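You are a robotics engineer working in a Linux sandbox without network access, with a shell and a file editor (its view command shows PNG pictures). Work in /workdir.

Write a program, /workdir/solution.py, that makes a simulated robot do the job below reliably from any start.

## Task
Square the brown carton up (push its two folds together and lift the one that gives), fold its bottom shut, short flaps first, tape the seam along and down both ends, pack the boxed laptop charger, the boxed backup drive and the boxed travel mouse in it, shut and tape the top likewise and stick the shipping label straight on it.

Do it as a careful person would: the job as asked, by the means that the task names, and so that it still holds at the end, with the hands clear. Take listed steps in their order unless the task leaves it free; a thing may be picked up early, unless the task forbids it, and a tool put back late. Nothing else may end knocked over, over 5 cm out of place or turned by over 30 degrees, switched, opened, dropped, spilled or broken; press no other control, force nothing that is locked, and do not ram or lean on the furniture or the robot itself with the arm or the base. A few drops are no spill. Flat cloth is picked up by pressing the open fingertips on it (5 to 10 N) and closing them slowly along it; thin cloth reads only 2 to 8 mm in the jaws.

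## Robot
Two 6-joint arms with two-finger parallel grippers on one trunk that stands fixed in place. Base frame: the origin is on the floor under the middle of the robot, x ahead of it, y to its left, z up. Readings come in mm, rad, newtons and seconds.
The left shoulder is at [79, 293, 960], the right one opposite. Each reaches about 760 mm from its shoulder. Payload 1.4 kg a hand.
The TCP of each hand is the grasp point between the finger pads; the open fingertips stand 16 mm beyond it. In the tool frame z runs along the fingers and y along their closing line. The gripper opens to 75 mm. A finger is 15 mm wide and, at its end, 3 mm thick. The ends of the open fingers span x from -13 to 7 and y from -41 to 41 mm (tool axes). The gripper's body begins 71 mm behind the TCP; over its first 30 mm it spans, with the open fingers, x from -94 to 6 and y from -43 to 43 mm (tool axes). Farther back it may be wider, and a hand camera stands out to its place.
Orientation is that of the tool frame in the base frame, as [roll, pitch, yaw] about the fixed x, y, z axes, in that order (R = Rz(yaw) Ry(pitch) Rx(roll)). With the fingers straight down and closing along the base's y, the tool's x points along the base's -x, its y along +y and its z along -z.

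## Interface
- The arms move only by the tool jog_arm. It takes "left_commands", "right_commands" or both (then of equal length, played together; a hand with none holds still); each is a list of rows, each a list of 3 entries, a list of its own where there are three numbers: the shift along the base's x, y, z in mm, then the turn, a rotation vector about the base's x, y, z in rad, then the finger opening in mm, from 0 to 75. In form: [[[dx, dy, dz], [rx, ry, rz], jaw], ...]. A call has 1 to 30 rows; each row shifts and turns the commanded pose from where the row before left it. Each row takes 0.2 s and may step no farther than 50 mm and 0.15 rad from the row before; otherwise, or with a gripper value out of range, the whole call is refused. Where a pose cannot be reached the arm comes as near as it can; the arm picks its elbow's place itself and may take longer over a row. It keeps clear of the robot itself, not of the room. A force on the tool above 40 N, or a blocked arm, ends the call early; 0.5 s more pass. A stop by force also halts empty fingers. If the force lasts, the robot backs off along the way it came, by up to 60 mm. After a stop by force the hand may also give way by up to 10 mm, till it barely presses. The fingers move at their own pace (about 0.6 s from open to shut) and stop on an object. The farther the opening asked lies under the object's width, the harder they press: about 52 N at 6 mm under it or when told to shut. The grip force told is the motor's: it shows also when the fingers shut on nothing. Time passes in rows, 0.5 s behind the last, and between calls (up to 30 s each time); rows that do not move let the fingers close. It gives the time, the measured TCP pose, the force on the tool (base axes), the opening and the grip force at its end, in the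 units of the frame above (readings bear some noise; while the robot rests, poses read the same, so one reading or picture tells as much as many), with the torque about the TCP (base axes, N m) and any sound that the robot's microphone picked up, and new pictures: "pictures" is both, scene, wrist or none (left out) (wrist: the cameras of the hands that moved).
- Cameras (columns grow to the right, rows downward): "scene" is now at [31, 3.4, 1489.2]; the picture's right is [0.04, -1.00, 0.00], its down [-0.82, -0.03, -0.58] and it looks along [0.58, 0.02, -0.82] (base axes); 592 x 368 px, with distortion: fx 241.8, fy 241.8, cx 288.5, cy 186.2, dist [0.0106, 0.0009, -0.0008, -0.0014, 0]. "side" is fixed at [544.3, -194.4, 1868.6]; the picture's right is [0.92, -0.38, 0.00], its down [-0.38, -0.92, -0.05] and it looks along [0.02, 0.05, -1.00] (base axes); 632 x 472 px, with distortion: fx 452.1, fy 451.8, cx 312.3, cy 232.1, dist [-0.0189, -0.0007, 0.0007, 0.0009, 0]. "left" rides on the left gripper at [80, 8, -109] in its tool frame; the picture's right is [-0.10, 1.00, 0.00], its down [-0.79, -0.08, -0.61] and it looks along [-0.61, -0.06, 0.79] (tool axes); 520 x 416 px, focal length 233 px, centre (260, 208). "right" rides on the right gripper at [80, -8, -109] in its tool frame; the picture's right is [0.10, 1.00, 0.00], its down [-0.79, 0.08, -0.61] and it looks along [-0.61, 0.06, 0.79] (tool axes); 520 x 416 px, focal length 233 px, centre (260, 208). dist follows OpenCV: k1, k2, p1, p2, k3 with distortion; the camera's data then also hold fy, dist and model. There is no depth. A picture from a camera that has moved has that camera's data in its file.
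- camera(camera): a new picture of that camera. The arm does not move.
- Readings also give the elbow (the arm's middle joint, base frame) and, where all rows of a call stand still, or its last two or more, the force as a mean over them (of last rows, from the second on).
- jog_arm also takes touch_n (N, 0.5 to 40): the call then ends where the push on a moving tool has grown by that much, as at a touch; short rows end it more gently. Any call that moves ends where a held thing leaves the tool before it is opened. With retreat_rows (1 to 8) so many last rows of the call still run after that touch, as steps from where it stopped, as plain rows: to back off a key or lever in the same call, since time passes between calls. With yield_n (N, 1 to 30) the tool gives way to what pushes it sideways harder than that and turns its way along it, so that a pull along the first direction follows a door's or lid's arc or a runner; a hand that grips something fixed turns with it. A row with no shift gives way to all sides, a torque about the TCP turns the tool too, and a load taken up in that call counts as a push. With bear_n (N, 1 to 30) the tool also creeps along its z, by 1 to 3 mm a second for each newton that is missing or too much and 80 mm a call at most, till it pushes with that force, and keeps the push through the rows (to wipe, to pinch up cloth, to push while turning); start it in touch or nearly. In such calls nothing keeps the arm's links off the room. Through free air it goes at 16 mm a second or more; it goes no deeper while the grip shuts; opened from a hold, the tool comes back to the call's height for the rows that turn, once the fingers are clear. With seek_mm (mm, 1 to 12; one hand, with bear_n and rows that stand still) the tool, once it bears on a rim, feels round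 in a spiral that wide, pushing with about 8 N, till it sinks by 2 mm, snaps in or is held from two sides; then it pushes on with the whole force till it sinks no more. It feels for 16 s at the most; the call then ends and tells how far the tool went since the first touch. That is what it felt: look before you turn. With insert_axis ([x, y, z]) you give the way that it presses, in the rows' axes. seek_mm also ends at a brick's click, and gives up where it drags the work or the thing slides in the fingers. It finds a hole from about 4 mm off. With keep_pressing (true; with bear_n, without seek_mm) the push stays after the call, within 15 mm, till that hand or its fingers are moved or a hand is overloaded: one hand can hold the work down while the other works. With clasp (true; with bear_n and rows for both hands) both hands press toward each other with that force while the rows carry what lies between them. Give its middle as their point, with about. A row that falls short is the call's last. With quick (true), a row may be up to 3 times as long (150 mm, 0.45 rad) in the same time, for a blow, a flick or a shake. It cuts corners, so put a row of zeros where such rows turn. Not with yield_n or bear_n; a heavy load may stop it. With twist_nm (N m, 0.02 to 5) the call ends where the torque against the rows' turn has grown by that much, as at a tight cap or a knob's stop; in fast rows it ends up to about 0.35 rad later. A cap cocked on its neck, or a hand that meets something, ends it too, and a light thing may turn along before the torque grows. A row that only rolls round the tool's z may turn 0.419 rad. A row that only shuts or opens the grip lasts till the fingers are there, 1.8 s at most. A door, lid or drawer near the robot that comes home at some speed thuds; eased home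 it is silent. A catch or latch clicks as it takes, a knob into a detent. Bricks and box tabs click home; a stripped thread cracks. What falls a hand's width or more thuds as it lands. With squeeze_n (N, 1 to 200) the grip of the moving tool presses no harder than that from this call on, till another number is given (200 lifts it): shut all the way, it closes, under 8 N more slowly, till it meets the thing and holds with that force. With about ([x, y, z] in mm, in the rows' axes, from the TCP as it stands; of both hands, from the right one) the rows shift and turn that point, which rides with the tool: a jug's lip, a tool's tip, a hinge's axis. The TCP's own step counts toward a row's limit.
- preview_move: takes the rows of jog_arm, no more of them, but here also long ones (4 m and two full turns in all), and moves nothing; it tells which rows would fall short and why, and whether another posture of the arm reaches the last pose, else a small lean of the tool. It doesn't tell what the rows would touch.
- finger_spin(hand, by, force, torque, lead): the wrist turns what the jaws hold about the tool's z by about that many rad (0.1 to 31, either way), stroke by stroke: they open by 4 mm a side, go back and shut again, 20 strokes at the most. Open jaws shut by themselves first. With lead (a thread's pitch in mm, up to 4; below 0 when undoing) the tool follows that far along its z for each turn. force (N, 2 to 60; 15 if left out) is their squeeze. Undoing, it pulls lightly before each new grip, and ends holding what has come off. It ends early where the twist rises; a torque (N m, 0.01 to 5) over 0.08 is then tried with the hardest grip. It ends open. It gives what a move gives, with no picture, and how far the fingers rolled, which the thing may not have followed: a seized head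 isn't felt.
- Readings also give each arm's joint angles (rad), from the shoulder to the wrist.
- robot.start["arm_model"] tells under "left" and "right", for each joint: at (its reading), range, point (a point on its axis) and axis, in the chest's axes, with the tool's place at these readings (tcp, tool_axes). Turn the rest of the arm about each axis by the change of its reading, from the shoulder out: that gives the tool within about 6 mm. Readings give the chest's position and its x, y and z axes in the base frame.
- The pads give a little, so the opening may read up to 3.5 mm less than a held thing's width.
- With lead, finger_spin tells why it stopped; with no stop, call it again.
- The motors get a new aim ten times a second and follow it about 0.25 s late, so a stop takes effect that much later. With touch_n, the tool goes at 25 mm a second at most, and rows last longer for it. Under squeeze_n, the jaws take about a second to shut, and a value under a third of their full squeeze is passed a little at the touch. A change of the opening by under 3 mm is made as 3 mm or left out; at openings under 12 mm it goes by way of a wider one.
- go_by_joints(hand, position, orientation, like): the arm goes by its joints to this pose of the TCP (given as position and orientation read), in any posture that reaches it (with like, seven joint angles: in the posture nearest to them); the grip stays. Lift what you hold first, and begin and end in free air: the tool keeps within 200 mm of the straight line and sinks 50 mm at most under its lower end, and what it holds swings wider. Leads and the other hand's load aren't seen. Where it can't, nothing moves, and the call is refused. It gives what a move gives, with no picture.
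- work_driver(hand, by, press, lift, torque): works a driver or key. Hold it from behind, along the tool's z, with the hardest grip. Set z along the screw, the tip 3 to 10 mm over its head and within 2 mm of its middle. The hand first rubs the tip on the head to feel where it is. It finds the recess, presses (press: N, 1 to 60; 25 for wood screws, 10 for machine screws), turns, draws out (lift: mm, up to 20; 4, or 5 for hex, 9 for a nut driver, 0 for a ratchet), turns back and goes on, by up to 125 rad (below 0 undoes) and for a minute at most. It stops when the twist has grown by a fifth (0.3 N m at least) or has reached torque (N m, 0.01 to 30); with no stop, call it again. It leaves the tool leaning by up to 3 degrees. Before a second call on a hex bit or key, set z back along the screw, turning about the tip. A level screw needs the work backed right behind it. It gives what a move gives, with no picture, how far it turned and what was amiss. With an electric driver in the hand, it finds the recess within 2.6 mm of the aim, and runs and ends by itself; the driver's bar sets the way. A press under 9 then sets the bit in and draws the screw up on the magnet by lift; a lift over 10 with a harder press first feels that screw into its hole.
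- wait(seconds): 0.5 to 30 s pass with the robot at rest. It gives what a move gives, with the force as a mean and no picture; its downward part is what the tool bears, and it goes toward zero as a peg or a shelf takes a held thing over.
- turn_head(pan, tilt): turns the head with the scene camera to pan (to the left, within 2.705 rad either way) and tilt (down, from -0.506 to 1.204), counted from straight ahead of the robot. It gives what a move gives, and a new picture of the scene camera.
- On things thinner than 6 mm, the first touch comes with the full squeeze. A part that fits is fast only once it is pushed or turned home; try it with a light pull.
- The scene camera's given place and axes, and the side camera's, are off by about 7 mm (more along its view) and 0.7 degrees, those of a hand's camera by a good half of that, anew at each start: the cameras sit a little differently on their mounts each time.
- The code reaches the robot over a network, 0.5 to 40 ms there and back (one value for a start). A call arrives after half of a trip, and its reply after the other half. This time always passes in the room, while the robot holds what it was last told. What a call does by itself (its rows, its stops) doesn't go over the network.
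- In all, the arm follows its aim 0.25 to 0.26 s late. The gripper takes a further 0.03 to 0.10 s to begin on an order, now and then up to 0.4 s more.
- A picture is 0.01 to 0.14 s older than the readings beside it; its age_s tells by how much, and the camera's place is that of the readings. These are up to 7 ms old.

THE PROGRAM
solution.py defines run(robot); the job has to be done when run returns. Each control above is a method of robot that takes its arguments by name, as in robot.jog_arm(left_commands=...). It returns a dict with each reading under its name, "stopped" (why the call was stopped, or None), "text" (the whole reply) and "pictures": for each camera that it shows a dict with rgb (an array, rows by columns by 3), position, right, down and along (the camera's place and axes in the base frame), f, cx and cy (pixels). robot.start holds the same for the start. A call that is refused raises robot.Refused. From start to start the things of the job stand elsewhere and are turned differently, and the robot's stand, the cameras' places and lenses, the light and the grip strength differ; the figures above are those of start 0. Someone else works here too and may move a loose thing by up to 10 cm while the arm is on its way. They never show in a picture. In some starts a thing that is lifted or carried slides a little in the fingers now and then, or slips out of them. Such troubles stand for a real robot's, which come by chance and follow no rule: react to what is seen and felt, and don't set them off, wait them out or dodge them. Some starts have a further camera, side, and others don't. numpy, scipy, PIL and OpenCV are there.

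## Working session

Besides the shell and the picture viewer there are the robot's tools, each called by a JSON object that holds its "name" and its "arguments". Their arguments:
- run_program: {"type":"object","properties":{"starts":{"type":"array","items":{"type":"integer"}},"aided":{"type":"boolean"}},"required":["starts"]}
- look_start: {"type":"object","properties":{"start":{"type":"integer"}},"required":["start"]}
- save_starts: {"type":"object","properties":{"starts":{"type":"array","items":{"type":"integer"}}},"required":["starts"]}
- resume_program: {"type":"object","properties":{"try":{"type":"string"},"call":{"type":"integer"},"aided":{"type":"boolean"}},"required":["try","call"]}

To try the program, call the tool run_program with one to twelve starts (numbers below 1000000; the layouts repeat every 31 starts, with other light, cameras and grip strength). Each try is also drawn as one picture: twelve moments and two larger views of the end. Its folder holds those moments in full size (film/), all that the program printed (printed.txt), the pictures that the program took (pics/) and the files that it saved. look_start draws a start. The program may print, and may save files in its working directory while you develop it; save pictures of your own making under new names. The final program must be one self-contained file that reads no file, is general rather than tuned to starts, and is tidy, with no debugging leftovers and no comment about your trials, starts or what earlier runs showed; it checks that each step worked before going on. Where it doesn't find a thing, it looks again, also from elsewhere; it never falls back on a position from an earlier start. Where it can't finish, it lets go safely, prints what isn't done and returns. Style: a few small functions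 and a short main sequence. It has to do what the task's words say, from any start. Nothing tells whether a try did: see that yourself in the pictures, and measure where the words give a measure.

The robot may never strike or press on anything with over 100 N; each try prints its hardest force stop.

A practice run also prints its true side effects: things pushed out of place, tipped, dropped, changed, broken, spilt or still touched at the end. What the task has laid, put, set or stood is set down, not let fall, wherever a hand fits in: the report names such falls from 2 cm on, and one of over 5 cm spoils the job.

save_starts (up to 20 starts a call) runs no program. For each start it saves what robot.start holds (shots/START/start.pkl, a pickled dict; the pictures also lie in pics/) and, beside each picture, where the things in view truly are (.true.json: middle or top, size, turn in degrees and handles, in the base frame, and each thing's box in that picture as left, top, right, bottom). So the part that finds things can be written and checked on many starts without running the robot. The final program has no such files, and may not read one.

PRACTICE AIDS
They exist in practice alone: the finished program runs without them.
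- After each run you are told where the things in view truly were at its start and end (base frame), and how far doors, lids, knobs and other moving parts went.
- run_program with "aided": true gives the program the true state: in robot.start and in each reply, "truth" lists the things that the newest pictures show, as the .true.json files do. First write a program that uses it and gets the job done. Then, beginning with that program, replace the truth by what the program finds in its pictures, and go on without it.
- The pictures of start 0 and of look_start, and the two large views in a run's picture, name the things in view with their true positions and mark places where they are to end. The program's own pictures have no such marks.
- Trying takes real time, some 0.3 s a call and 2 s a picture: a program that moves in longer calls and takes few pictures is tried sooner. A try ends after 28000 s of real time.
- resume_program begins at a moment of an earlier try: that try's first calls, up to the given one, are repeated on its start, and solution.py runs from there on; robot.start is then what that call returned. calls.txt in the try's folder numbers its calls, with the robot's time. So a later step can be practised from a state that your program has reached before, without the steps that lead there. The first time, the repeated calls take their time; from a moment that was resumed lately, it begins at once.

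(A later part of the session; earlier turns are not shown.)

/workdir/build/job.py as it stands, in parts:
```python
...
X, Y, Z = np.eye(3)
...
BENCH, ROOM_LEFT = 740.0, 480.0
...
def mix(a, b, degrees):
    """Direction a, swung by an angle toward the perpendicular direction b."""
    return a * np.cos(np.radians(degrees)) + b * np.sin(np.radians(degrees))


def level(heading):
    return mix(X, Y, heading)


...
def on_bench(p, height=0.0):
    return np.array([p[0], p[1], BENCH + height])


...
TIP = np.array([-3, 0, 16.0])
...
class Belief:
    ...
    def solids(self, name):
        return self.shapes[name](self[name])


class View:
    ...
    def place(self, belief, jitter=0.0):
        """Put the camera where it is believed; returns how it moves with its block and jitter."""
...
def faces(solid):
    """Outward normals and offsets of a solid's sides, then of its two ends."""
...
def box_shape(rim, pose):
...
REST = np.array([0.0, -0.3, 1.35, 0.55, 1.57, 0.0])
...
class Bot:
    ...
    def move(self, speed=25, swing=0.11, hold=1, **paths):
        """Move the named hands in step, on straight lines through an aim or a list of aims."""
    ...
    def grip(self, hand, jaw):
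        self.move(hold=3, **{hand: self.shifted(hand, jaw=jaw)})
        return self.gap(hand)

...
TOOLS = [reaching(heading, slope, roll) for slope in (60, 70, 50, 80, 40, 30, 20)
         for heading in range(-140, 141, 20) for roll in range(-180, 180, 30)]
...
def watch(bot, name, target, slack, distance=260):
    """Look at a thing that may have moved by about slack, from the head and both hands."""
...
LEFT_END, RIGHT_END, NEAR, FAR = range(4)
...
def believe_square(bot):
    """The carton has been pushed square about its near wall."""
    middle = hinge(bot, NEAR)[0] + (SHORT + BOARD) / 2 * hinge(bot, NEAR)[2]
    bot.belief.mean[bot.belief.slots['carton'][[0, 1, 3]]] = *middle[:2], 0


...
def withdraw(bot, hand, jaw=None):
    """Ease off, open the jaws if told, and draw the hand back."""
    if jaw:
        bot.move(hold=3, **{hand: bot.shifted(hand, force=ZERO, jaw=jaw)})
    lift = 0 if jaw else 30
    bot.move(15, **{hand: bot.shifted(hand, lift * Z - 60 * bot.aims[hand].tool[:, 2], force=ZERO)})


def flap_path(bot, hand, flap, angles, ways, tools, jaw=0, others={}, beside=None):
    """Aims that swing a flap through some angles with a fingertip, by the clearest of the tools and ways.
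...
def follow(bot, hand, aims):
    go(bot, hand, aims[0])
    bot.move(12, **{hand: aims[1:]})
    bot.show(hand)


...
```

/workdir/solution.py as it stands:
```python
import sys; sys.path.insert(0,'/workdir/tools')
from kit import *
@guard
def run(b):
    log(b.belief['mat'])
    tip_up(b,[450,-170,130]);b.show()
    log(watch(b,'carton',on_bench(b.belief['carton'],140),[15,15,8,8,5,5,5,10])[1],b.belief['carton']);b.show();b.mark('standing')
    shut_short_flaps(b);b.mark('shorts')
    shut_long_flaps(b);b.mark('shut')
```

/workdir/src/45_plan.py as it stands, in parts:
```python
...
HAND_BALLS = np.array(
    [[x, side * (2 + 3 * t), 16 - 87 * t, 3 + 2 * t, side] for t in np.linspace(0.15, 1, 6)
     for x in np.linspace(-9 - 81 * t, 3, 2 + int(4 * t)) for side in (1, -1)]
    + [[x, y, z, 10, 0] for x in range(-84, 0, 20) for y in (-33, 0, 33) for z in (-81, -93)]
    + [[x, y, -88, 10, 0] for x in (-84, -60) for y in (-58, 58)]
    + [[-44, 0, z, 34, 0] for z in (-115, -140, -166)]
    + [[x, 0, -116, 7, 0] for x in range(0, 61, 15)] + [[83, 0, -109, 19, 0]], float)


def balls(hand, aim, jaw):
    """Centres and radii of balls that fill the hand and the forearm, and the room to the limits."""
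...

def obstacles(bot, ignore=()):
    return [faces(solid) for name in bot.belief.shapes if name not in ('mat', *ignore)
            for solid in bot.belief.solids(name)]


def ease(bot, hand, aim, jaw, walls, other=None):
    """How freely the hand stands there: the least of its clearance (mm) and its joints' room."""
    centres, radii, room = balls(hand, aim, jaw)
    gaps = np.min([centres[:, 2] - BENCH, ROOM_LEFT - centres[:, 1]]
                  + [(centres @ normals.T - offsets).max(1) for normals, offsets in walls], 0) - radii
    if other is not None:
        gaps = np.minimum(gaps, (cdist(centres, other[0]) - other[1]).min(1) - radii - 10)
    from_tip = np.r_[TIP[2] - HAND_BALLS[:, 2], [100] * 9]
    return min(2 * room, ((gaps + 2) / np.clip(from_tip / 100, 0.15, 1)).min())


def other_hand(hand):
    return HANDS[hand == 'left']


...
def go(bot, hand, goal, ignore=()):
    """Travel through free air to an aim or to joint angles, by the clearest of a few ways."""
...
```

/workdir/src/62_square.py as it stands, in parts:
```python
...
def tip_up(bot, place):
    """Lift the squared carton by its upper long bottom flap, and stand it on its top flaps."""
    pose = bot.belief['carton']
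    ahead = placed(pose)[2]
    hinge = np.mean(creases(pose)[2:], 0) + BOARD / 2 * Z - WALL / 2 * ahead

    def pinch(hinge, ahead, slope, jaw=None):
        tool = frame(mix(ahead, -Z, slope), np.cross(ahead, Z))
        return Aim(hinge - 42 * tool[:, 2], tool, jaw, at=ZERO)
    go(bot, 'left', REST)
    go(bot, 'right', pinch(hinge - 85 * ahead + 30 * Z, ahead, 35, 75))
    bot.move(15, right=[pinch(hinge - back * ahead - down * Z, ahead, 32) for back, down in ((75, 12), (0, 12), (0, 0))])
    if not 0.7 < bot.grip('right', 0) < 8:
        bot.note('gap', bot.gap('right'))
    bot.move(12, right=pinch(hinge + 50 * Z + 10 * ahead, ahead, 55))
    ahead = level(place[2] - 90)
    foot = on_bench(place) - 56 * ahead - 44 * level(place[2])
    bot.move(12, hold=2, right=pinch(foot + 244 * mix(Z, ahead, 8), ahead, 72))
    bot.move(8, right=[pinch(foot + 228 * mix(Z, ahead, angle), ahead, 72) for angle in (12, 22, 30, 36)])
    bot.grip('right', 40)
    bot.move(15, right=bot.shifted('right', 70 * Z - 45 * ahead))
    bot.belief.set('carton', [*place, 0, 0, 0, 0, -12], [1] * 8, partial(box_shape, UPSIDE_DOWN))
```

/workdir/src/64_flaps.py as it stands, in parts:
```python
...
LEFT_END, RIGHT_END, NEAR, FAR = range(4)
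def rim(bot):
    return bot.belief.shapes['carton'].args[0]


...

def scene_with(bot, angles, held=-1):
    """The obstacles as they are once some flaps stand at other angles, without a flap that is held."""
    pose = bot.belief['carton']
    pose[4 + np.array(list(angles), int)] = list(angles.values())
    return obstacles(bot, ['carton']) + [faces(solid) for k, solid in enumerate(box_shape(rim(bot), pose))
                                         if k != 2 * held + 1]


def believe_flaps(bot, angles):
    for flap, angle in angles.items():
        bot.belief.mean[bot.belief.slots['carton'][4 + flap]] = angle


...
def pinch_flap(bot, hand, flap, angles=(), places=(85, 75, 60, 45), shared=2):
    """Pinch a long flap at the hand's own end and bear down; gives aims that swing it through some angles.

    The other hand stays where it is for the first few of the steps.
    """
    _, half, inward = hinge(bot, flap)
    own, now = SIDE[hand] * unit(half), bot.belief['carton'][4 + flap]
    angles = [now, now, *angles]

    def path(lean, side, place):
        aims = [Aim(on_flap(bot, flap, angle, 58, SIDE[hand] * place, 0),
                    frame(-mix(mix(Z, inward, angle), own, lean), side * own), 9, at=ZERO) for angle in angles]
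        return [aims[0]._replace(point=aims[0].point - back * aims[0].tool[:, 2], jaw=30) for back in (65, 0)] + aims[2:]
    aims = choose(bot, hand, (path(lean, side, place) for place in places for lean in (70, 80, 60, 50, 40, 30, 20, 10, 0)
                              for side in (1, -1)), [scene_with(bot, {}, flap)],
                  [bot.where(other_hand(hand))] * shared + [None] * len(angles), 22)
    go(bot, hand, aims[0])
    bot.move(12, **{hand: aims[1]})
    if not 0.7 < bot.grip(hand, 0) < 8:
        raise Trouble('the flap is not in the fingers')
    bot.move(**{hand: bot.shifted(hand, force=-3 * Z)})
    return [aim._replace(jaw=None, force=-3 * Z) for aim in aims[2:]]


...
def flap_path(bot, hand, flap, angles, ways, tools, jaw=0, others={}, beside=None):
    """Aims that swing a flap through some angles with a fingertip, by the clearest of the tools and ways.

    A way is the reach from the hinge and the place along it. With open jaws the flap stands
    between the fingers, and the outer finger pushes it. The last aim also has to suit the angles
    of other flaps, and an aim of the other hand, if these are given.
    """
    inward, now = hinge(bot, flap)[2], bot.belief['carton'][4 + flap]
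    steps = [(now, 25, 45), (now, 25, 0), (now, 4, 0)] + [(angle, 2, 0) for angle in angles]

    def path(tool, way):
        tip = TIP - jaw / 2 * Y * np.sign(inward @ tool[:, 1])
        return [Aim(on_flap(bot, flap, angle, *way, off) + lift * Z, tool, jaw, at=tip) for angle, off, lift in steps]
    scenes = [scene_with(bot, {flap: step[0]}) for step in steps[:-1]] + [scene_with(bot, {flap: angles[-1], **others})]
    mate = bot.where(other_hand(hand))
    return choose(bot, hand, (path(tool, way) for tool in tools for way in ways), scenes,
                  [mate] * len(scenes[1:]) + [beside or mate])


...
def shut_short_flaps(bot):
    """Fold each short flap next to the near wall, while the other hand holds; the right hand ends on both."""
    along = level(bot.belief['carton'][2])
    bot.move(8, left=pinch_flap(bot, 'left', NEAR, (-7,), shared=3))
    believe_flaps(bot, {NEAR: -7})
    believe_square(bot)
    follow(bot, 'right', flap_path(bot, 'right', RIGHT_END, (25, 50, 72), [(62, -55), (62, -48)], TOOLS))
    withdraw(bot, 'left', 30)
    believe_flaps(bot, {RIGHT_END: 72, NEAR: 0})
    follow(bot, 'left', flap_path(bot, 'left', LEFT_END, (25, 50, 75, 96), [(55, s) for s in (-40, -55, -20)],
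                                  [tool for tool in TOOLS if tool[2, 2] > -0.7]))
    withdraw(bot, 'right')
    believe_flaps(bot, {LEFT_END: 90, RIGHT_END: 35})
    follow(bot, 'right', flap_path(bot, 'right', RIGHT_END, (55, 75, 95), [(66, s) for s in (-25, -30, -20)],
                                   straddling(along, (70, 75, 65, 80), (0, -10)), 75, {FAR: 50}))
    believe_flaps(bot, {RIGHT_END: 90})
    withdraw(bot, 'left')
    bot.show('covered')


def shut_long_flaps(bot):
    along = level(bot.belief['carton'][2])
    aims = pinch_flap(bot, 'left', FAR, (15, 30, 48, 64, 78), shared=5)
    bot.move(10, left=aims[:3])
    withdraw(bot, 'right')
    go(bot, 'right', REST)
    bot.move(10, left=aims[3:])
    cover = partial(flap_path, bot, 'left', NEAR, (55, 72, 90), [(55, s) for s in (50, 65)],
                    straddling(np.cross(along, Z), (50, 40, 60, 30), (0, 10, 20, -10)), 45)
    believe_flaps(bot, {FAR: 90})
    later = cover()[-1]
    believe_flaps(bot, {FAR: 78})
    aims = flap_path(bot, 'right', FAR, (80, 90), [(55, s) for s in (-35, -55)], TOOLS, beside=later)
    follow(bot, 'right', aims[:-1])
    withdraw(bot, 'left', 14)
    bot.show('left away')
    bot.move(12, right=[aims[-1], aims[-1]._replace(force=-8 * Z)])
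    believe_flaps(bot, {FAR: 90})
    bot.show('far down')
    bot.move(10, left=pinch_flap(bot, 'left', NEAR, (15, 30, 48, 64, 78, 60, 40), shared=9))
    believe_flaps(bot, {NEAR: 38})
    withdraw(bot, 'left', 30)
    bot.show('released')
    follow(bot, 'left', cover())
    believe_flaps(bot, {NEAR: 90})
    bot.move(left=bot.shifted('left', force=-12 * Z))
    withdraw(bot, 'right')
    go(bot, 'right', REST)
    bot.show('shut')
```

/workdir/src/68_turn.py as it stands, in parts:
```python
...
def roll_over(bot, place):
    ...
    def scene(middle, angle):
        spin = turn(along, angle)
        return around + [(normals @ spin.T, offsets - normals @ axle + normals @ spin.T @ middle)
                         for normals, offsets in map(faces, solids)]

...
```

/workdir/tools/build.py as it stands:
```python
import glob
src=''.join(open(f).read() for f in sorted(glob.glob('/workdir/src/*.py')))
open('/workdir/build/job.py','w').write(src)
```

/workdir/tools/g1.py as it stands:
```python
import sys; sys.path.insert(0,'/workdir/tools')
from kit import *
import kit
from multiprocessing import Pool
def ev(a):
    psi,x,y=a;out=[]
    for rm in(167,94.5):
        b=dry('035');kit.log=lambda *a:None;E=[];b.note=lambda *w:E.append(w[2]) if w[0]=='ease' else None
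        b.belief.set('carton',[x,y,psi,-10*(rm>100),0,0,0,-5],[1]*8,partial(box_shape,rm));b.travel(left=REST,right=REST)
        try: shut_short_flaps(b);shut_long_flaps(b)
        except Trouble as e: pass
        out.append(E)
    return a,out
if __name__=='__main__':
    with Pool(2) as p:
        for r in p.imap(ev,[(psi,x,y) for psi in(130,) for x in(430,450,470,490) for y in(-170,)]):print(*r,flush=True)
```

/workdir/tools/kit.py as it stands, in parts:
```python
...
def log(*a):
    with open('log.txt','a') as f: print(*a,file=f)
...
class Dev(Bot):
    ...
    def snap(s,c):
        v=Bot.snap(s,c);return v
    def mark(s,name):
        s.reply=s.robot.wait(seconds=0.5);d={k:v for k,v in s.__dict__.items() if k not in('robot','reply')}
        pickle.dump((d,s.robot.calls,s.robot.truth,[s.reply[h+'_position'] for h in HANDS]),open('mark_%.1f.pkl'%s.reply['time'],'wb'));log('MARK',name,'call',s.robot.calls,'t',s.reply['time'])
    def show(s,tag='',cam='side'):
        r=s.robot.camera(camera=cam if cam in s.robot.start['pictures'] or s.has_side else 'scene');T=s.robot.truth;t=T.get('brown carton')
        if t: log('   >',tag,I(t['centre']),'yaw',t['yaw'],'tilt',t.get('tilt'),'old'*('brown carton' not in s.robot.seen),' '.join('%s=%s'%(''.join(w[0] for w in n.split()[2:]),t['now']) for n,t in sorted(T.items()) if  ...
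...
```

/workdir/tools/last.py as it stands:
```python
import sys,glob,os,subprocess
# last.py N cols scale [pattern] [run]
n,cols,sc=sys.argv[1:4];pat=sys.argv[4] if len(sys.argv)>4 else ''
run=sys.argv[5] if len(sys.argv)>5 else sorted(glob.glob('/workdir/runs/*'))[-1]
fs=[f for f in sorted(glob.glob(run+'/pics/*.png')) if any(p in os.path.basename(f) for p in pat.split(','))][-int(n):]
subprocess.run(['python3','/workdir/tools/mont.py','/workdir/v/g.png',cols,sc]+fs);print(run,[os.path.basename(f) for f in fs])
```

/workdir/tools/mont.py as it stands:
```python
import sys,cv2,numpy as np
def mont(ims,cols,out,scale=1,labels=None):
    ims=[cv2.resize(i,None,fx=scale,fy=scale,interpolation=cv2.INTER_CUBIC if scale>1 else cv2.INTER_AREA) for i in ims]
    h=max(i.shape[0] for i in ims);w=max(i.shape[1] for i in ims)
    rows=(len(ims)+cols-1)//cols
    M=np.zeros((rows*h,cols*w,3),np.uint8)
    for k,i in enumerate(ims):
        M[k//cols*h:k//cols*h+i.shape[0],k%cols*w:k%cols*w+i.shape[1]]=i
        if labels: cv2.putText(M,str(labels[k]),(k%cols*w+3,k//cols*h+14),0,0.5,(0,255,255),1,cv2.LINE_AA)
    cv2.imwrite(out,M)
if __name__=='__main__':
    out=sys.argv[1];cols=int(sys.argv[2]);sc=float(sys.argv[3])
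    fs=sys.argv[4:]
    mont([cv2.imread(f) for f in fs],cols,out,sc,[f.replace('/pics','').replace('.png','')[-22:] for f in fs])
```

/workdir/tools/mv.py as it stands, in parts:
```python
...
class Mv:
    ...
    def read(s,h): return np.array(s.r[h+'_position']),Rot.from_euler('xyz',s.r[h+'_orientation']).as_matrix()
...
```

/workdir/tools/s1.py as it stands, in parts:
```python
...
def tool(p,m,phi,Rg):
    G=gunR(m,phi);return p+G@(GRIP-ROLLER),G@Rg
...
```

```bash
cd /workdir && python3 - <<'EOF'
p='src/45_plan.py';s=open(p).read()
a=s.index('def obstacles');b=s.index('def other_hand')
s=s[:a]+'''def obstacles(bot, ignore=(), touched=()):
    """The faces of the things' solids, and whether the fingertips are meant to touch them."""
    return [(*faces(solid), name in touched) for name in bot.belief.shapes if name not in ('mat', *ignore)
            for solid in bot.belief.solids(name)]


def ease(hand, aim, jaw, walls, other=None):
    """How freely the hand stands there: the least of its clearance (mm) and its joints' room."""
    centres, radii, room = balls(hand, aim, jaw)
    gaps = [ROOM_LEFT - centres[:, 1] - radii]
    for normals, offsets, touched in walls + [(Z[None], BENCH, True)]:
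        gap = (centres @ normals.T - offsets).max(1) - radii
        gaps.append((gap + 2) / FROM_TIP if touched else gap)
    if other is not None:
        gaps.append((cdist(centres, other[0]) - other[1]).min(1) - radii - 10)
    return min(2 * room, np.min(gaps))


'''+s[b:]
s=s.replace("[[83, 0, -109, 19, 0]], float)\n","[[83, 0, -109, 19, 0]], float)\nFROM_TIP = np.r_[np.clip((TIP[2] - HAND_BALLS[:, 2]) / 100, 0.15, 1), [1] * 9]\n")
s=s.replace("ease(bot, hand,","ease(hand,")
open(p,'w').write(s)
p='src/64_flaps.py';s=open(p).read()
a=s.index('def scene_with');b=s.index('def believe_flaps')
s=s[:a]+'''def scene_with(bot, angles, touched=(), held=None):
    """The obstacles as they are once some flaps stand at other angles, without a flap that is held."""
    pose = bot.belief['carton']
    pose[4 + np.array(list(angles), int)] = list(angles.values())
    return obstacles(bot, ['carton']) + [(*faces(solid), k // 2 in touched)
                                         for k, solid in enumerate(box_shape(rim(bot), pose)) if (k - 1) / 2 != held]


'''+s[b:]
s=s.replace("[scene_with(bot, {}, flap)]","[scene_with(bot, {}, [flap], flap)]").replace("[None] * len(angles), 22)","[None] * len(angles), 14)")
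s=s.replace('''    scenes = [scene_with(bot, {flap: step[0]}) for step in steps[:-1]] + [scene_with(bot, {flap: angles[-1], **others})]
''','''    scenes = [scene_with(bot, {flap: step[0]}, [flap]) for step in steps[:-1]]
    scenes.append(scene_with(bot, {flap: angles[-1], **others}, range(max(flap, RIGHT_END) + 1 + (flap == NEAR))))
''')
s=s.replace("    bot.move(8, left=pinch_flap(bot, 'left', NEAR, (-7,), shared=3))","    go(bot, 'right', REST)\n    bot.move(8, left=pinch_flap(bot, 'left', NEAR, (-7,), shared=3))")
open(p,'w').write(s)
p='src/68_turn.py';s=open(p).read()
s=s.replace("offsets - normals @ axle + normals @ spin.T @ middle)","offsets - normals @ axle + normals @ spin.T @ middle, True)")
open(p,'w').write(s)
EOF
python3 tools/build.py; sed -i 's/-10\*(rm>100)/-16*(rm>100)/; s/E.append(w\[2\])/E.append(w[2:] if len(sys.argv)>1 else w[2])/' tools/g1.py; OMP_NUM_THREADS=1 python3 tools/g1.py 1
```

```text
(130, 430, -170) [[(14, (-50, 60, 0)), (2, (40, 80, -30)), (21, (-40, 40, -90)), (7, (40, 70, 0)), (3, (-52, 20, -5)), (18, (-40, 40, 0)), (18, (60, 70, 90)), (3, (-50, 30, 0)), (18, (-50, 40, 0))], [(14, (-50, 60, 0)), (7, (80, 70, 30)), (21, (-40, 40, -90)), (7, (40, 70, 0)), (3, (-52, 20, -5)), (18, (-40, 40, 0)), (23, (-40, 80, -90)), (3, (-50, 30, 0)), (18, (-50, 40, 0))]]
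(130, 450, -170) [[(14, (-50, 60, 0)), (0, (60, 70, 0)), (21, (-40, 40, -90)), (7, (40, 70, 0)), (3, (-52, 20, -5)), (18, (-40, 40, 0)), (18, (60, 70, 90)), (3, (-50, 30, 0)), (18, (-50, 40, 0))], [(14, (-50, 60, 0)), (7, (80, 70, 30)), (21, (-40, 40, -90)), (7, (40, 70, 0)), (3, (-52, 20, -5)), (18, (-40, 40, 0)), (22, (-20, 80, -60)), (3, (-50, 30, 0)), (18, (-50, 40, 0))]]
(130, 470, -170) [[(14, (-50, 40, 0)), (1, (40, 70, -30)), (21, (-40, 40, -90)), (7, (40, 70, 0)), (3, (-52, 20, -5)), (18, (-40, 40, 0)), (17, (80, 60, -30)), (3, (-50, 30, 0)), (20, (-50, 50, 0))], [(14, (-50, 60, 0)), (5, (60, 80, 0)), (21, (-40, 40, -90)), (7, (40, 70, 0)), (3, (-52, 20, -5)), (18, (-40, 40, 0)), (21, (-60, 70, 30)), (3, (-50, 30, 0)), (18, (-50, 40, 0))]]
(130, 490, -170) [[(14, (-50, 40, 0)), (1, (40, 70, -30)), (21, (-40, 40, -90)), (7, (40, 70, 0)), (3, (-52, 20, -5)), (18, (-40, 40, 0)), (16, (80, 60, -30)), (3, (-50, 30, 0)), (18, (-50, 40, 0))], [(14, (-50, 40, 0)), (7, (20, 80, -60)), (21, (-40, 40, -90)), (7, (40, 70, 0)), (3, (-52, 20, -5)), (18, (-40, 40, 0)), (19, (-60, 70, 30)), (3, (-50, 30, 0)), (18, (-50, 40, 0))]]
```

```bash
cd /workdir && sed -i 's/\[(62, -55), (62, -48)\]/[(62, -42)]/' src/64_flaps.py && python3 tools/build.py && sed -i '/tip_up/d; /watch/d; /mat/d' solution.py && OMP_NUM_THREADS=1 python3 tools/g1.py
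```

```text
(130, 430, -170) [[14, 3, 21, 7, 3, 18, 18, 3, 18], [14, 13, 21, 7, 3, 18, 23, 3, 18]]
(130, 450, -170) [[14, 2, 21, 7, 3, 18, 18, 3, 18], [14, 5, 21, 7, 3, 18, 22, 3, 18]]
(130, 470, -170) [[14, 7, 21, 7, 3, 18, 17, 3, 20], [14, 5, 21, 7, 3, 18, 21, 3, 18]]
(130, 490, -170) [[14, 7, 21, 7, 3, 18, 16, 3, 18], [14, 10, 21, 7, 3, 18, 19, 3, 18]]
```

{"name": "resume_program", "arguments": {"try": "061_start1", "call": 117, "aided": true}}

```text
start 1: the program ran to its end; ended at 310 s after 28 calls; force stops 0; side effects: carton left bottom is still touched; picture: runs/062_start1/film.png
truly, at the start (base frame, mm): brown carton middle [450.0, -115.0, 742.0], turned -90.0 degrees; boxed laptop charger middle [350.0, 186.0, 757.0], turned 62.0 degrees; brown carton inside top [410.0, -115.0, 818.0], turned -90.0 degrees; boxed backup drive middle [489.0, 132.0, 752.0], turned -122.0 degrees; boxed travel mouse middle [402.0, 323.0, 758.0], turned 32.0 degrees; shipping label middle [614.0, 120.0, 815.0], turned -90.0 degrees; brown carton left bottom flap middle [370.0, -85.0, 748.0], turned to 0.0 degrees (shut 90.0, open 0.0); brown carton front bottom flap middle [366.0, -115.0, 742.0], turned to 0.0 degrees (shut 90.0, open 0.0); brown carton left wall middle [450.0, -85.0, 748.0], turned to 2.0 degrees (shut 90.0, open 0.0); brown carton back bottom flap middle [366.0, -265.0, 751.0], turned to 0.0 degrees (shut 90.0, open 0.0); brown carton back wall middle [450.0, -265.0, 751.0], turned to 178.0 degrees (shut 90.0, open 0.0); brown carton left top flap middle [530.0, -85.0, 748.0], turned to 0.0 degrees (shut 90.0, open 0.0); brown carton front top flap middle [534.0, -115.0, 742.0], turned to 0.0 degrees (shut 90.0, open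 0.0); brown carton back top flap middle [534.0, -265.0, 751.0], turned to 0.0 degrees (shut 90.0, open 0.0); label feeder middle [640.0, 120.0, 777.0], turned -90.0 degrees
truly, at the end (base frame, mm): brown carton middle [393.0, -247.0, 862.0], turned -63.0 degrees; boxed laptop charger middle [350.0, 186.0, 757.0], turned 62.0 degrees; brown carton inside top [461.0, -213.0, 901.0], turned -63.0 degrees; boxed backup drive middle [489.0, 132.0, 752.0], turned -122.0 degrees; boxed travel mouse middle [402.0, 323.0, 758.0], turned 32.0 degrees; shipping label middle [614.0, 120.0, 815.0], turned -90.0 degrees; brown carton front bottom flap middle [392.0, -248.0, 945.0], turned to -1.5 degrees (shut 90.0, open 0.0); brown carton left bottom flap middle [415.0, -121.0, 941.0], turned to -2.7 degrees (shut 90.0, open 0.0); brown carton left wall middle [416.0, -123.0, 861.0], turned to 85.1 degrees (shut 90.0, open 0.0); brown carton back bottom flap middle [535.0, -190.0, 945.0], turned to -0.7 degrees (shut 90.0, open 0.0); brown carton back wall middle [535.0, -190.0, 862.0], turned to 94.9 degrees (shut 90.0, open 0.0); brown carton right bottom flap middle [503.0, -292.0, 933.0], turned to 38.3 degrees (shut 90.0, open 0.0); brown carton left top flap middle [416.0, -123.0, 782.0], turned to 0.0 degrees (shut 90.0, open 0.0); brown carton front top flap middle [393.0, -247.0, 778.0], turned to 0.7 degrees (shut 90.0, open 0.0); brown carton right wall middle [512.0, -314.0, 862.0], turned to 85.1 degrees (shut 90.0, open 0.0); brown carton back top flap middle [534.0, -190.0, 778.0], turned to 1.1 degrees (shut 90.0, open 0.0)
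truly, parts that move: brown carton left bottom flap turns from 90 (shut) to 0 (open) degrees: 0 at the start, -7.1 to 1.5 on the way, -2.7 at the end; brown carton front bottom flap turns from 90 (shut) to 0 (open) degrees: 0 at the start, -6.6 to 0 on the way, -1.5 at the end; brown carton left wall turns from 90 (shut) to 0 (open) degrees: 2 at the start, 2 to 94.5 on the way, 85.1 at the end; brown carton back bottom flap turns from 90 (shut) to 0 (open) degrees: 0 at the start, -24.7 to 14 on the way, -0.7 at the end; brown carton back wall turns from 90 (shut) to 0 (open) degrees: 178 at the start, 85.5 to 178 on the way, 94.9 at the end; brown carton left top flap turns from 90 (shut) to 0 (open) degrees: 0 at the start, 0 to 1.2 on the way, 0 at the end; brown carton front top flap turns from 90 (shut) to 0 (open) degrees: 0 at the start, 0 to 4.2 on the way, 0.7 at the end; brown carton back top flap turns from 90 (shut) to 0 (open) degrees: 0 at the start, -0.8 to 1.1 on the way, 1.1 at the end
```

```bash
cd /workdir && tools/lg 44 190;  python3 tools/last.py 6 3 0.7 side,left,right
```

```text
go:784 254 r [437 -297 1331] e [-2 3 -7] [-1 1 1] F [0 1 -1] g74 
 # ease left 14 (-50, 40, 1)
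go:784 257 l [320 -145 1008] e [-2 2 1] [1 0 -1] F [0 0 2] g30 
pinch_fla:1069 259 l [352 -181 963] e [-1 4 -1] [1 0 0] F [-2 2 1] g30 
pinch_fla:1070 261 l [351 -183 963] e [-2 2 -2] [1 0 0] F [-1 2 0] g2 
pinch_fla:1072 262 l [352 -182 965] e [-1 3 0] [1 0 0] F [-1 1 3] g2 
shut_shor:1121 263 l [342 -190 964] e [-6 -1 0] [-1 1 0] F [-1 1 2] g2 
 # ease right 7 (40, 70, -30)
go:784 268 r [491 -301 1009] e [-2 -1 0] [0 -1 0] F [-1 0 0] g0 
follow:1106 271 r [444 -240 926] e [4 -5 2] [-1 -1 1] F [2 -2 4] g0 
 > right [380 -218 861] yaw -51 tilt 90 fbf=-6.6 lw=94.5 rbf=66.1 
withdraw:1079 273 l [347 -188 966] e [-1 1 1] [0 0 0] F [-1 2 0] g30 
withdraw:1081 274 l [317 -160 1003] e [1 -3 0] [0 0 -1] F [1 -1 0] g30 
 # ease left 14 (-40, 40, -60)
go:783 278 l [311 -77 1138] e [2 -2 1] [1 -1 0] F [0 -1 1] g30 
go:784 281 l [340 -78 1004] e [-2 4 1] [1 0 0] F [0 0 0] g0 
follow:1106 284 l [395 -143 906] e [2 1 7] [0 -1 0] F [-1 0 2] g0 
 > left [405 -257 861] yaw -59 tilt 90 lw=85.2 rbf=38.3 
withdraw:1081 286 r [425 -248 1007] e [1 0 -4] [0 0 0] F [0 1 -2] g0 
 # ease right 1 (29, 65, 0)
go:784 289 r [473 -256 1014] e [-6 0 -2] [0 1 1] F [-1 0 -1] g75 
follow:1106 292 r [444 -220 900] e [-4 -1 1] [0 0 0] F [1 -1 2] g75 
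 > right [397 -257 864] yaw -63 tilt 90 lbf=-7.1 lw=85.1 rbf=38.3 
withdraw:1081 294 l [358 -115 967] e [1 -2 0] [0 0 -1] F [1 -1 0] g0 
 > covered [393 -248 861] yaw -63 tilt 90 lbf=-3.1 lw=85.1 rbf=38.3 
MARK shorts call 139 t 295.1
 # ease left 3 (-50, 20, 2)
go:783 299 l [286 -6 1443] e [1 -1 2] [-1 0 0] F [0 -1 -1] g0 
go:783 302 l [294 79 1550] e [3 2 -4] [0 2 0] F [0 0 1] g0 
go:784 306 l [407 -13 992] e [1 -2 5] [-1 0 0] F [0 0 0] g30 
pinch_fla:1069 308 l [443 -56 964] e [-3 1 -1] [0 1 0] F [-1 1 0] g30 
pinch_fla:1070 310 l [443 -56 964] e [-3 2 -1] [0 1 0] F [-1 1 0] g0 
FAILED Trouble('the flap is not in the fingers') [('run', 6), ('shut_long_flaps', 1140), ('pinch_flap', 1071)]
 > [393 -247 862] yaw -63 tilt 90 lbf=-2.7 lw=85.1 rbf=38.3 
/workdir/runs/062_start1 ['156_side.png', '163_side.png', '168_side.png', '170_side.png', '178_side.png']
```

View /workdir/v/g.png

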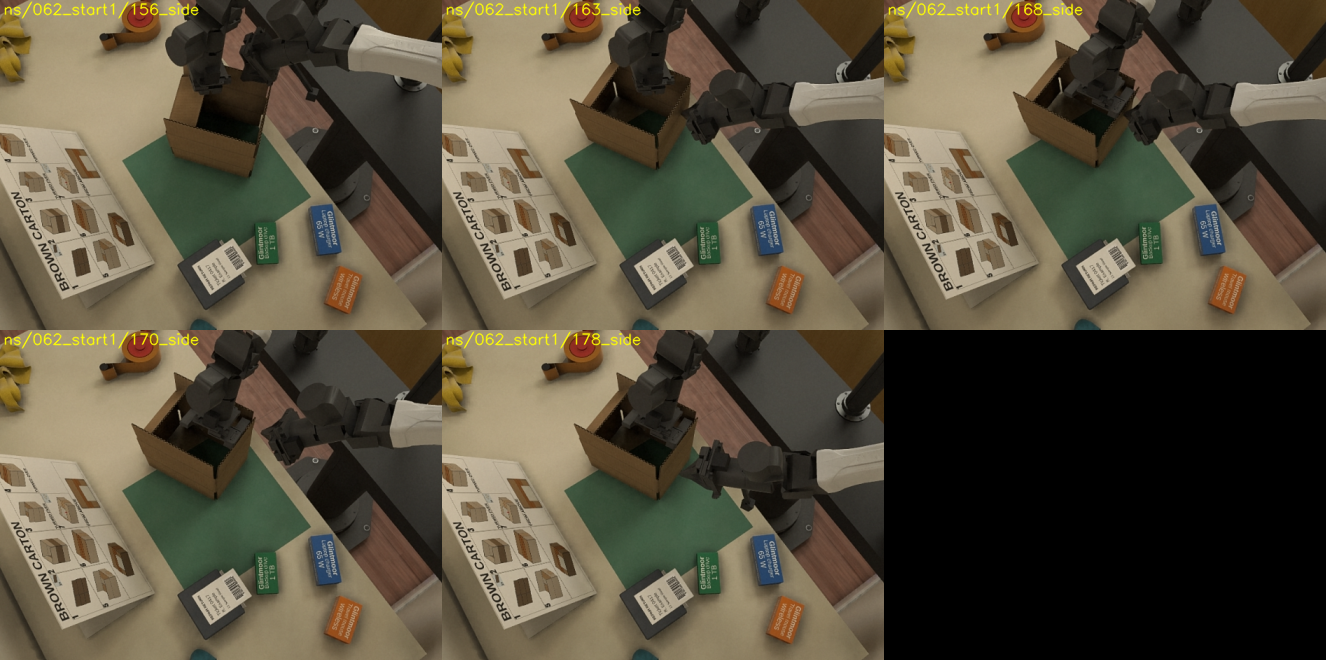

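```bash
cd /workdir && python3 - <<'EOF'
p='src/62_square.py';s=open(p).read()
s=s.replace('''for angle in (12, 22, 30, 36)])
    bot.grip('right', 40)
''','''for angle in (12, 23)])
    bot.grip('right', 30)
    bot.move(8, right=[pinch(foot + 228 * mix(Z, ahead, angle), ahead, 72) for angle in (32, 42)])
    bot.grip('right', 45)
''').replace("- 44 * level(place[2])","- 30 * level(place[2])").replace("0, 0, 0, 0, -12]","0, 0, 0, 0, -5]")
open(p,'w').write(s)
p='src/64_flaps.py';s=open(p).read()
s=s.replace("NEAR, (-7,), shared=3)","NEAR, (-12, -24, -8), shared=3)")
s=s.replace("believe_flaps(bot, {RIGHT_END: 72, NEAR: 0})","believe_flaps(bot, {RIGHT_END: 72, NEAR: -4})\n    bot.show('near let go')")
open(p,'w').write(s)
EOF
python3 tools/build.py
cat > solution.py <<'EOF'
import sys; sys.path.insert(0,'/workdir/tools')
from kit import *
@guard
def run(b):
    tip_up(b,[450,-170,130]);b.show()
    log(watch(b,'carton',on_bench(b.belief['carton'],140),[15,15,8,8,5,5,5,10])[1],b.belief['carton']);b.show();b.mark('standing')
    shut_short_flaps(b);b.mark('shorts')
    shut_long_flaps(b);b.mark('shut')
EOF
```

```text
(no output)
```

{"name": "resume_program", "arguments": {"try": "035_start1", "call": 97, "aided": true}}

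```text
start 1: the program ran to its end; ended at 308 s after 49 calls; force stops 0; side effects: carton left bottom is still touched; picture: runs/063_start1/film.png
truly, at the start (base frame, mm): brown carton middle [450.0, -115.0, 742.0], turned -90.0 degrees; boxed laptop charger middle [350.0, 186.0, 757.0], turned 62.0 degrees; brown carton inside top [410.0, -115.0, 818.0], turned -90.0 degrees; boxed backup drive middle [489.0, 132.0, 752.0], turned -122.0 degrees; boxed travel mouse middle [402.0, 323.0, 758.0], turned 32.0 degrees; shipping label middle [614.0, 120.0, 815.0], turned -90.0 degrees; brown carton left bottom flap middle [370.0, -85.0, 748.0], turned to 0.0 degrees (shut 90.0, open 0.0); brown carton front bottom flap middle [366.0, -115.0, 742.0], turned to 0.0 degrees (shut 90.0, open 0.0); brown carton left wall middle [450.0, -85.0, 748.0], turned to 2.0 degrees (shut 90.0, open 0.0); brown carton back bottom flap middle [366.0, -265.0, 751.0], turned to 0.0 degrees (shut 90.0, open 0.0); brown carton back wall middle [450.0, -265.0, 751.0], turned to 178.0 degrees (shut 90.0, open 0.0); brown carton left top flap middle [530.0, -85.0, 748.0], turned to 0.0 degrees (shut 90.0, open 0.0); brown carton front top flap middle [534.0, -115.0, 742.0], turned to 0.0 degrees (shut 90.0, open 0.0); brown carton back top flap middle [534.0, -265.0, 751.0], turned to 0.0 degrees (shut 90.0, open 0.0); label feeder middle [640.0, 120.0, 777.0], turned -90.0 degrees
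truly, at the end (base frame, mm): brown carton middle [403.0, -245.0, 865.0], turned -47.0 degrees; boxed laptop charger middle [350.0, 186.0, 757.0], turned 62.0 degrees; brown carton inside top [458.0, -191.0, 905.0], turned -47.0 degrees; boxed backup drive middle [489.0, 132.0, 752.0], turned -122.0 degrees; boxed travel mouse middle [402.0, 323.0, 758.0], turned 32.0 degrees; shipping label middle [614.0, 120.0, 815.0], turned -90.0 degrees; brown carton front bottom flap middle [401.0, -242.0, 949.0], turned to -1.4 degrees (shut 90.0, open 0.0); brown carton left bottom flap middle [391.0, -119.0, 941.0], turned to -2.7 degrees (shut 90.0, open 0.0); brown carton left wall middle [394.0, -123.0, 861.0], turned to 81.2 degrees (shut 90.0, open 0.0); brown carton back bottom flap middle [531.0, -151.0, 949.0], turned to -7.5 degrees (shut 90.0, open 0.0); brown carton back wall middle [530.0, -157.0, 865.0], turned to 98.8 degrees (shut 90.0, open 0.0); brown carton right bottom flap middle [524.0, -257.0, 941.0], turned to 38.2 degrees (shut 90.0, open 0.0); brown carton left top flap middle [396.0, -125.0, 781.0], turned to -0.0 degrees (shut 90.0, open 0.0); brown carton front top flap middle [406.0, -247.0, 782.0], turned to 1.2 degrees (shut 90.0, open 0.0); brown carton right wall middle [539.0, -279.0, 870.0], turned to 81.2 degrees (shut 90.0, open 0.0); brown carton back top flap middle [532.0, -160.0, 782.0], turned to -0.1 degrees (shut 90.0, open 0.0)
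truly, parts that move: brown carton left bottom flap turns from 90 (shut) to 0 (open) degrees: 0 at the start, -5.6 to 3.5 on the way, -2.7 at the end; brown carton front bottom flap turns from 90 (shut) to 0 (open) degrees: 0 at the start, -8.5 to 0 on the way, -1.4 at the end; brown carton left wall turns from 90 (shut) to 0 (open) degrees: 2 at the start, 2 to 95.7 on the way, 81.2 at the end; brown carton back bottom flap turns from 90 (shut) to 0 (open) degrees: 0 at the start, -24.7 to 2.9 on the way, -7.5 at the end; brown carton back wall turns from 90 (shut) to 0 (open) degrees: 178 at the start, 84.3 to 178 on the way, 98.8 at the end; brown carton left top flap turns from 90 (shut) to 0 (open) degrees: 0 at the start, 0 to 1.2 on the way, -0 at the end; brown carton front top flap turns from 90 (shut) to 0 (open) degrees: 0 at the start, -2.6 to 4.2 on the way, 1.2 at the end; brown carton back top flap turns from 90 (shut) to 0 (open) degrees: 0 at the start, -0.8 to 0 on the way, -0.1 at the end
```

```bash
cd /workdir && tools/lg 200 150 | grep -E '>|FAIL|MARK|TROUB|^0|ease'
```

```text
 > [377 -204 861] yaw -50 tilt 90 bbf=-4.1 lw=72.6 
 # ease left 25 (-75, 45, 0)
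 # ease right 25 (28, 55, 0)
0.663594470046083 [448.2 -175.9 130.6 -16.8 -0. 0.7 -0.5 -3.9]
 > [377 -204 861] yaw -50 tilt 90 bbf=-4.1 lw=72.6 
MARK standing call 119 t 253.2
 # ease left 14 (-49, 40, 1)
 # ease right 7 (40, 70, -30)
 > right [380 -206 861] yaw -50 tilt 90 bbf=-4.2 fbf=-8.5 lw=95.7 rbf=66 
 > near let go [378 -206 861] yaw -49 tilt 90 bbf=-4.2 fbf=-4.8 lw=92.7 rbf=65.9 
 # ease left 16 (-40, 40, -90)
 > left [406 -250 861] yaw -47 tilt 90 bbf=-7.5 lbf=3.5 lw=85 rbf=38.2 
 # ease right 8 (41, 70, 0)
 > right [405 -249 865] yaw -48 tilt 90 bbf=-7.5 lbf=-5.6 lw=81.5 rbf=38.2 
 > covered [403 -245 865] yaw -47 tilt 90 bbf=-7.5 lbf=-2.7 lw=81.2 rbf=38.2 
MARK shorts call 142 t 300.3
 # ease left 3 (-51, 20, -4)
FAILED Trouble('the flap is not in the fingers') [('run', 8), ('shut_long_flaps', 1143), ('pinch_flap', 1073)]
 > [403 -245 865] yaw -47 tilt 90 bbf=-7.5 lbf=-2.7 lw=81.2 rbf=38.2 
```

```bash
cd /workdir && cat > solution.py <<'EOF'
import sys; sys.path.insert(0,'/workdir/tools')
from kit import *
@guard
def run(b):
    bot=b
    go(bot, 'right', REST)
    bot.move(8, left=pinch_flap(bot, 'left', NEAR, (-12, -24, -8), shared=3))
    believe_flaps(bot, {NEAR: -7})
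    believe_square(bot)
    follow(bot, 'right', flap_path(bot, 'right', RIGHT_END, (25, 50, 72), [(62, -42)], TOOLS));b.mark('right down')
    withdraw(bot, 'left', 30)
    believe_flaps(bot, {RIGHT_END: 72, NEAR: -4});log(b.belief['carton'])
    aims=flap_path(bot, 'left', LEFT_END, (10,20,30,40,50, 75), [(55, s) for s in (-40, -55, -20)],[tool for tool in TOOLS if tool[2, 2] > -0.7])
    go(b,'left',aims[0]);b.show()
    for a in aims[1:]: b.move(8,left=a);b.snap('left');b.show()
EOF
```

```text
(no output)
```

{"name": "resume_program", "arguments": {"try": "063_start1", "call": 119, "aided": true}}

```text
start 1: the program ran to its end; ended at 299 s after 39 calls; force stops 0; side effects: carton left bottom is still touched; carton right bottom is still touched; carton front bottom is still touched; picture: runs/064_start1/film.png
truly, at the start (base frame, mm): brown carton middle [450.0, -115.0, 742.0], turned -90.0 degrees; boxed laptop charger middle [350.0, 186.0, 757.0], turned 62.0 degrees; brown carton inside top [410.0, -115.0, 818.0], turned -90.0 degrees; boxed backup drive middle [489.0, 132.0, 752.0], turned -122.0 degrees; boxed travel mouse middle [402.0, 323.0, 758.0], turned 32.0 degrees; shipping label middle [614.0, 120.0, 815.0], turned -90.0 degrees; brown carton left bottom flap middle [370.0, -85.0, 748.0], turned to 0.0 degrees (shut 90.0, open 0.0); brown carton front bottom flap middle [366.0, -115.0, 742.0], turned to 0.0 degrees (shut 90.0, open 0.0); brown carton left wall middle [450.0, -85.0, 748.0], turned to 2.0 degrees (shut 90.0, open 0.0); brown carton back bottom flap middle [366.0, -265.0, 751.0], turned to 0.0 degrees (shut 90.0, open 0.0); brown carton back wall middle [450.0, -265.0, 751.0], turned to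 178.0 degrees (shut 90.0, open 0.0); brown carton left top flap middle [530.0, -85.0, 748.0], turned to 0.0 degrees (shut 90.0, open 0.0); brown carton front top flap middle [534.0, -115.0, 742.0], turned to 0.0 degrees (shut 90.0, open 0.0); brown carton back top flap middle [534.0, -265.0, 751.0], turned to 0.0 degrees (shut 90.0, open 0.0); label feeder middle [640.0, 120.0, 777.0], turned -90.0 degrees
truly, at the end (base frame, mm): brown carton middle [384.0, -203.0, 861.0], turned -48.0 degrees; boxed laptop charger middle [350.0, 186.0, 757.0], turned 62.0 degrees; brown carton inside top [441.0, -152.0, 901.0], turned -48.0 degrees; boxed backup drive middle [489.0, 132.0, 752.0], turned -122.0 degrees; boxed travel mouse middle [402.0, 323.0, 758.0], turned 32.0 degrees; shipping label middle [614.0, 120.0, 815.0], turned -90.0 degrees; brown carton left bottom flap middle [394.0, -104.0, 921.0], turned to 62.2 degrees (shut 90.0, open 0.0); brown carton right bottom flap middle [496.0, -210.0, 923.0], turned to 59.6 degrees (shut 90.0, open 0.0); brown carton front bottom flap middle [381.0, -205.0, 945.0], turned to -4.7 degrees (shut 90.0, open 0.0); brown carton left wall middle [374.0, -77.0, 862.0], turned to 85.0 degrees (shut 90.0, open 0.0); brown carton right wall middle [517.0, -236.0, 862.0], turned to 85.0 degrees (shut 90.0, open 0.0); brown carton back bottom flap middle [508.0, -108.0, 946.0], turned to -4.7 degrees (shut 90.0, open 0.0); brown carton back wall middle [506.0, -110.0, 862.0], turned to 95.0 degrees (shut 90.0, open 0.0); brown carton left top flap middle [374.0, -77.0, 782.0], turned to -0.0 degrees (shut 90.0, open 0.0); brown carton front top flap middle [387.0, -200.0, 778.0], turned to 5.2 degrees (shut 90.0, open 0.0);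 brown carton right top flap middle [517.0, -236.0, 782.0], turned to 0.2 degrees (shut 90.0, open 0.0)
truly, parts that move: brown carton left bottom flap turns from 90 (shut) to 0 (open) degrees: 0 at the start, 0 to 62.2 on the way, 62.2 at the end; brown carton front bottom flap turns from 90 (shut) to 0 (open) degrees: 0 at the start, -5.2 to 1.2 on the way, -4.7 at the end; brown carton left wall turns from 90 (shut) to 0 (open) degrees: 2 at the start, 2 to 97.5 on the way, 85 at the end; brown carton back bottom flap turns from 90 (shut) to 0 (open) degrees: 0 at the start, -24.7 to 2.9 on the way, -4.7 at the end; brown carton back wall turns from 90 (shut) to 0 (open) degrees: 178 at the start, 82.5 to 178 on the way, 95 at the end; brown carton left top flap turns from 90 (shut) to 0 (open) degrees: 0 at the start, 0 to 1.2 on the way, -0 at the end; brown carton front top flap turns from 90 (shut) to 0 (open) degrees: 0 at the start, 0 to 9.5 on the way, 5.2 at the end; brown carton back top flap turns from 90 (shut) to 0 (open) degrees: 0 at the start, -0.8 to 0 on the way, -0.2 at the end
```

```bash
cd /workdir && tools/lg 30 150;  python3 tools/last.py 8 4 0.6 left
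```

```text
pinch_fla:1074 265 l [347 -170 965] e [-1 3 0] [1 0 0] F [0 0 8] g2 
run:7 267 l [346 -173 962] e [3 5 -3] [1 -1 1] F [1 -1 3] g2 
 # ease right 6 (40, 70, -30)
go:784 272 r [488 -286 1012] e [-1 -2 2] [0 -1 -1] F [-1 0 0] g0 
follow:1108 276 r [458 -230 933] e [22 -9 9] [-2 -6 0] F [3 -3 7] g0 
 > right [390 -195 859] yaw -47 tilt 85 bbf=-4.2 fbf=-5.2 ftf=9.5 lw=97.5 rbf=47.5 
MARK right down call 129 t 277.2
withdraw:1081 278 l [342 -174 961] e [0 4 -4] [1 0 0] F [0 0 0] g30 
withdraw:1083 280 l [308 -149 1003] e [-1 -3 0] [0 0 -1] F [2 -2 0] g30 
[436.2 -156.9 130.6 0. -0. 72. -4. -3.9]
 # ease left 25 (-40, 20, -90)
go:783 285 l [312 -86 1123] e [0 3 -4] [2 0 0] F [1 0 0] g30 
go:784 288 l [335 -66 1002] e [0 4 -1] [1 0 0] F [1 0 1] g0 
 > [382 -186 860] yaw -48 tilt 86 bbf=-4.2 fbf=-2.7 ftf=5.7 lw=95.5 rbf=47.3 
run:15 290 l [336 -67 957] e [0 3 -1] [1 0 0] F [-1 0 2] g0 
 > [382 -186 860] yaw -48 tilt 86 bbf=-4.2 fbf=-2.7 ftf=5.7 lw=95.5 rbf=47.4 
run:15 291 l [347 -85 956] e [-2 1 -2] [1 0 -1] F [-4 3 1] g0 
 > [382 -186 860] yaw -48 tilt 85 bbf=-4.2 fbf=-2.1 ftf=5.1 lbf=11.6 lw=94.7 rbf=48.1 
run:15 292 l [354 -95 958] e [-2 0 0] [0 0 -1] F [-4 5 2] g0 
 > [380 -188 860] yaw -48 tilt 84 bbf=-4.4 ftf=5.1 lbf=15.7 lw=83.8 rbf=52.7 
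run:15 294 l [361 -102 957] e [-2 0 1] [0 0 -1] F [-5 4 2] g0 
 > [380 -188 860] yaw -48 tilt 84 bbf=-4.6 ftf=5.1 lbf=25.4 lw=83.7 rbf=52.8 
run:15 295 l [366 -108 951] e [-2 0 0] [0 0 -1] F [-4 3 2] g0 
 > [380 -188 860] yaw -48 tilt 84 bbf=-4.6 ftf=5.1 lbf=35.4 lw=83.7 rbf=52.8 
run:15 296 l [370 -113 946] e [-3 1 0] [0 0 -1] F [-5 4 3] g0 
 > [380 -188 860] yaw -48 tilt 84 bbf=-4.6 fbf=-2.9 ftf=5.1 lbf=44.8 lw=83.7 rbf=52.9 
run:15 297 l [376 -118 942] e [-2 2 2] [0 0 -1] F [-4 5 3] g0 
 > [381 -192 860] yaw -48 tilt 85 bbf=-4.6 fbf=-3.7 ftf=5 lbf=51 lw=84 rbf=54.9 
run:15 299 l [386 -130 932] e [1 -1 13] [-2 -1 0] F [-4 6 4] g0 
 > [384 -203 861] yaw -48 tilt 90 bbf=-4.7 fbf=-4.7 ftf=5.2 lbf=62.2 lw=85 rbf=59.6 
/workdir/runs/064_start1 ['167_left.png', '171_left.png', '174_left.png', '177_left.png', '180_left.png', '183_left.png', '186_left.png', '189_left.png']
```

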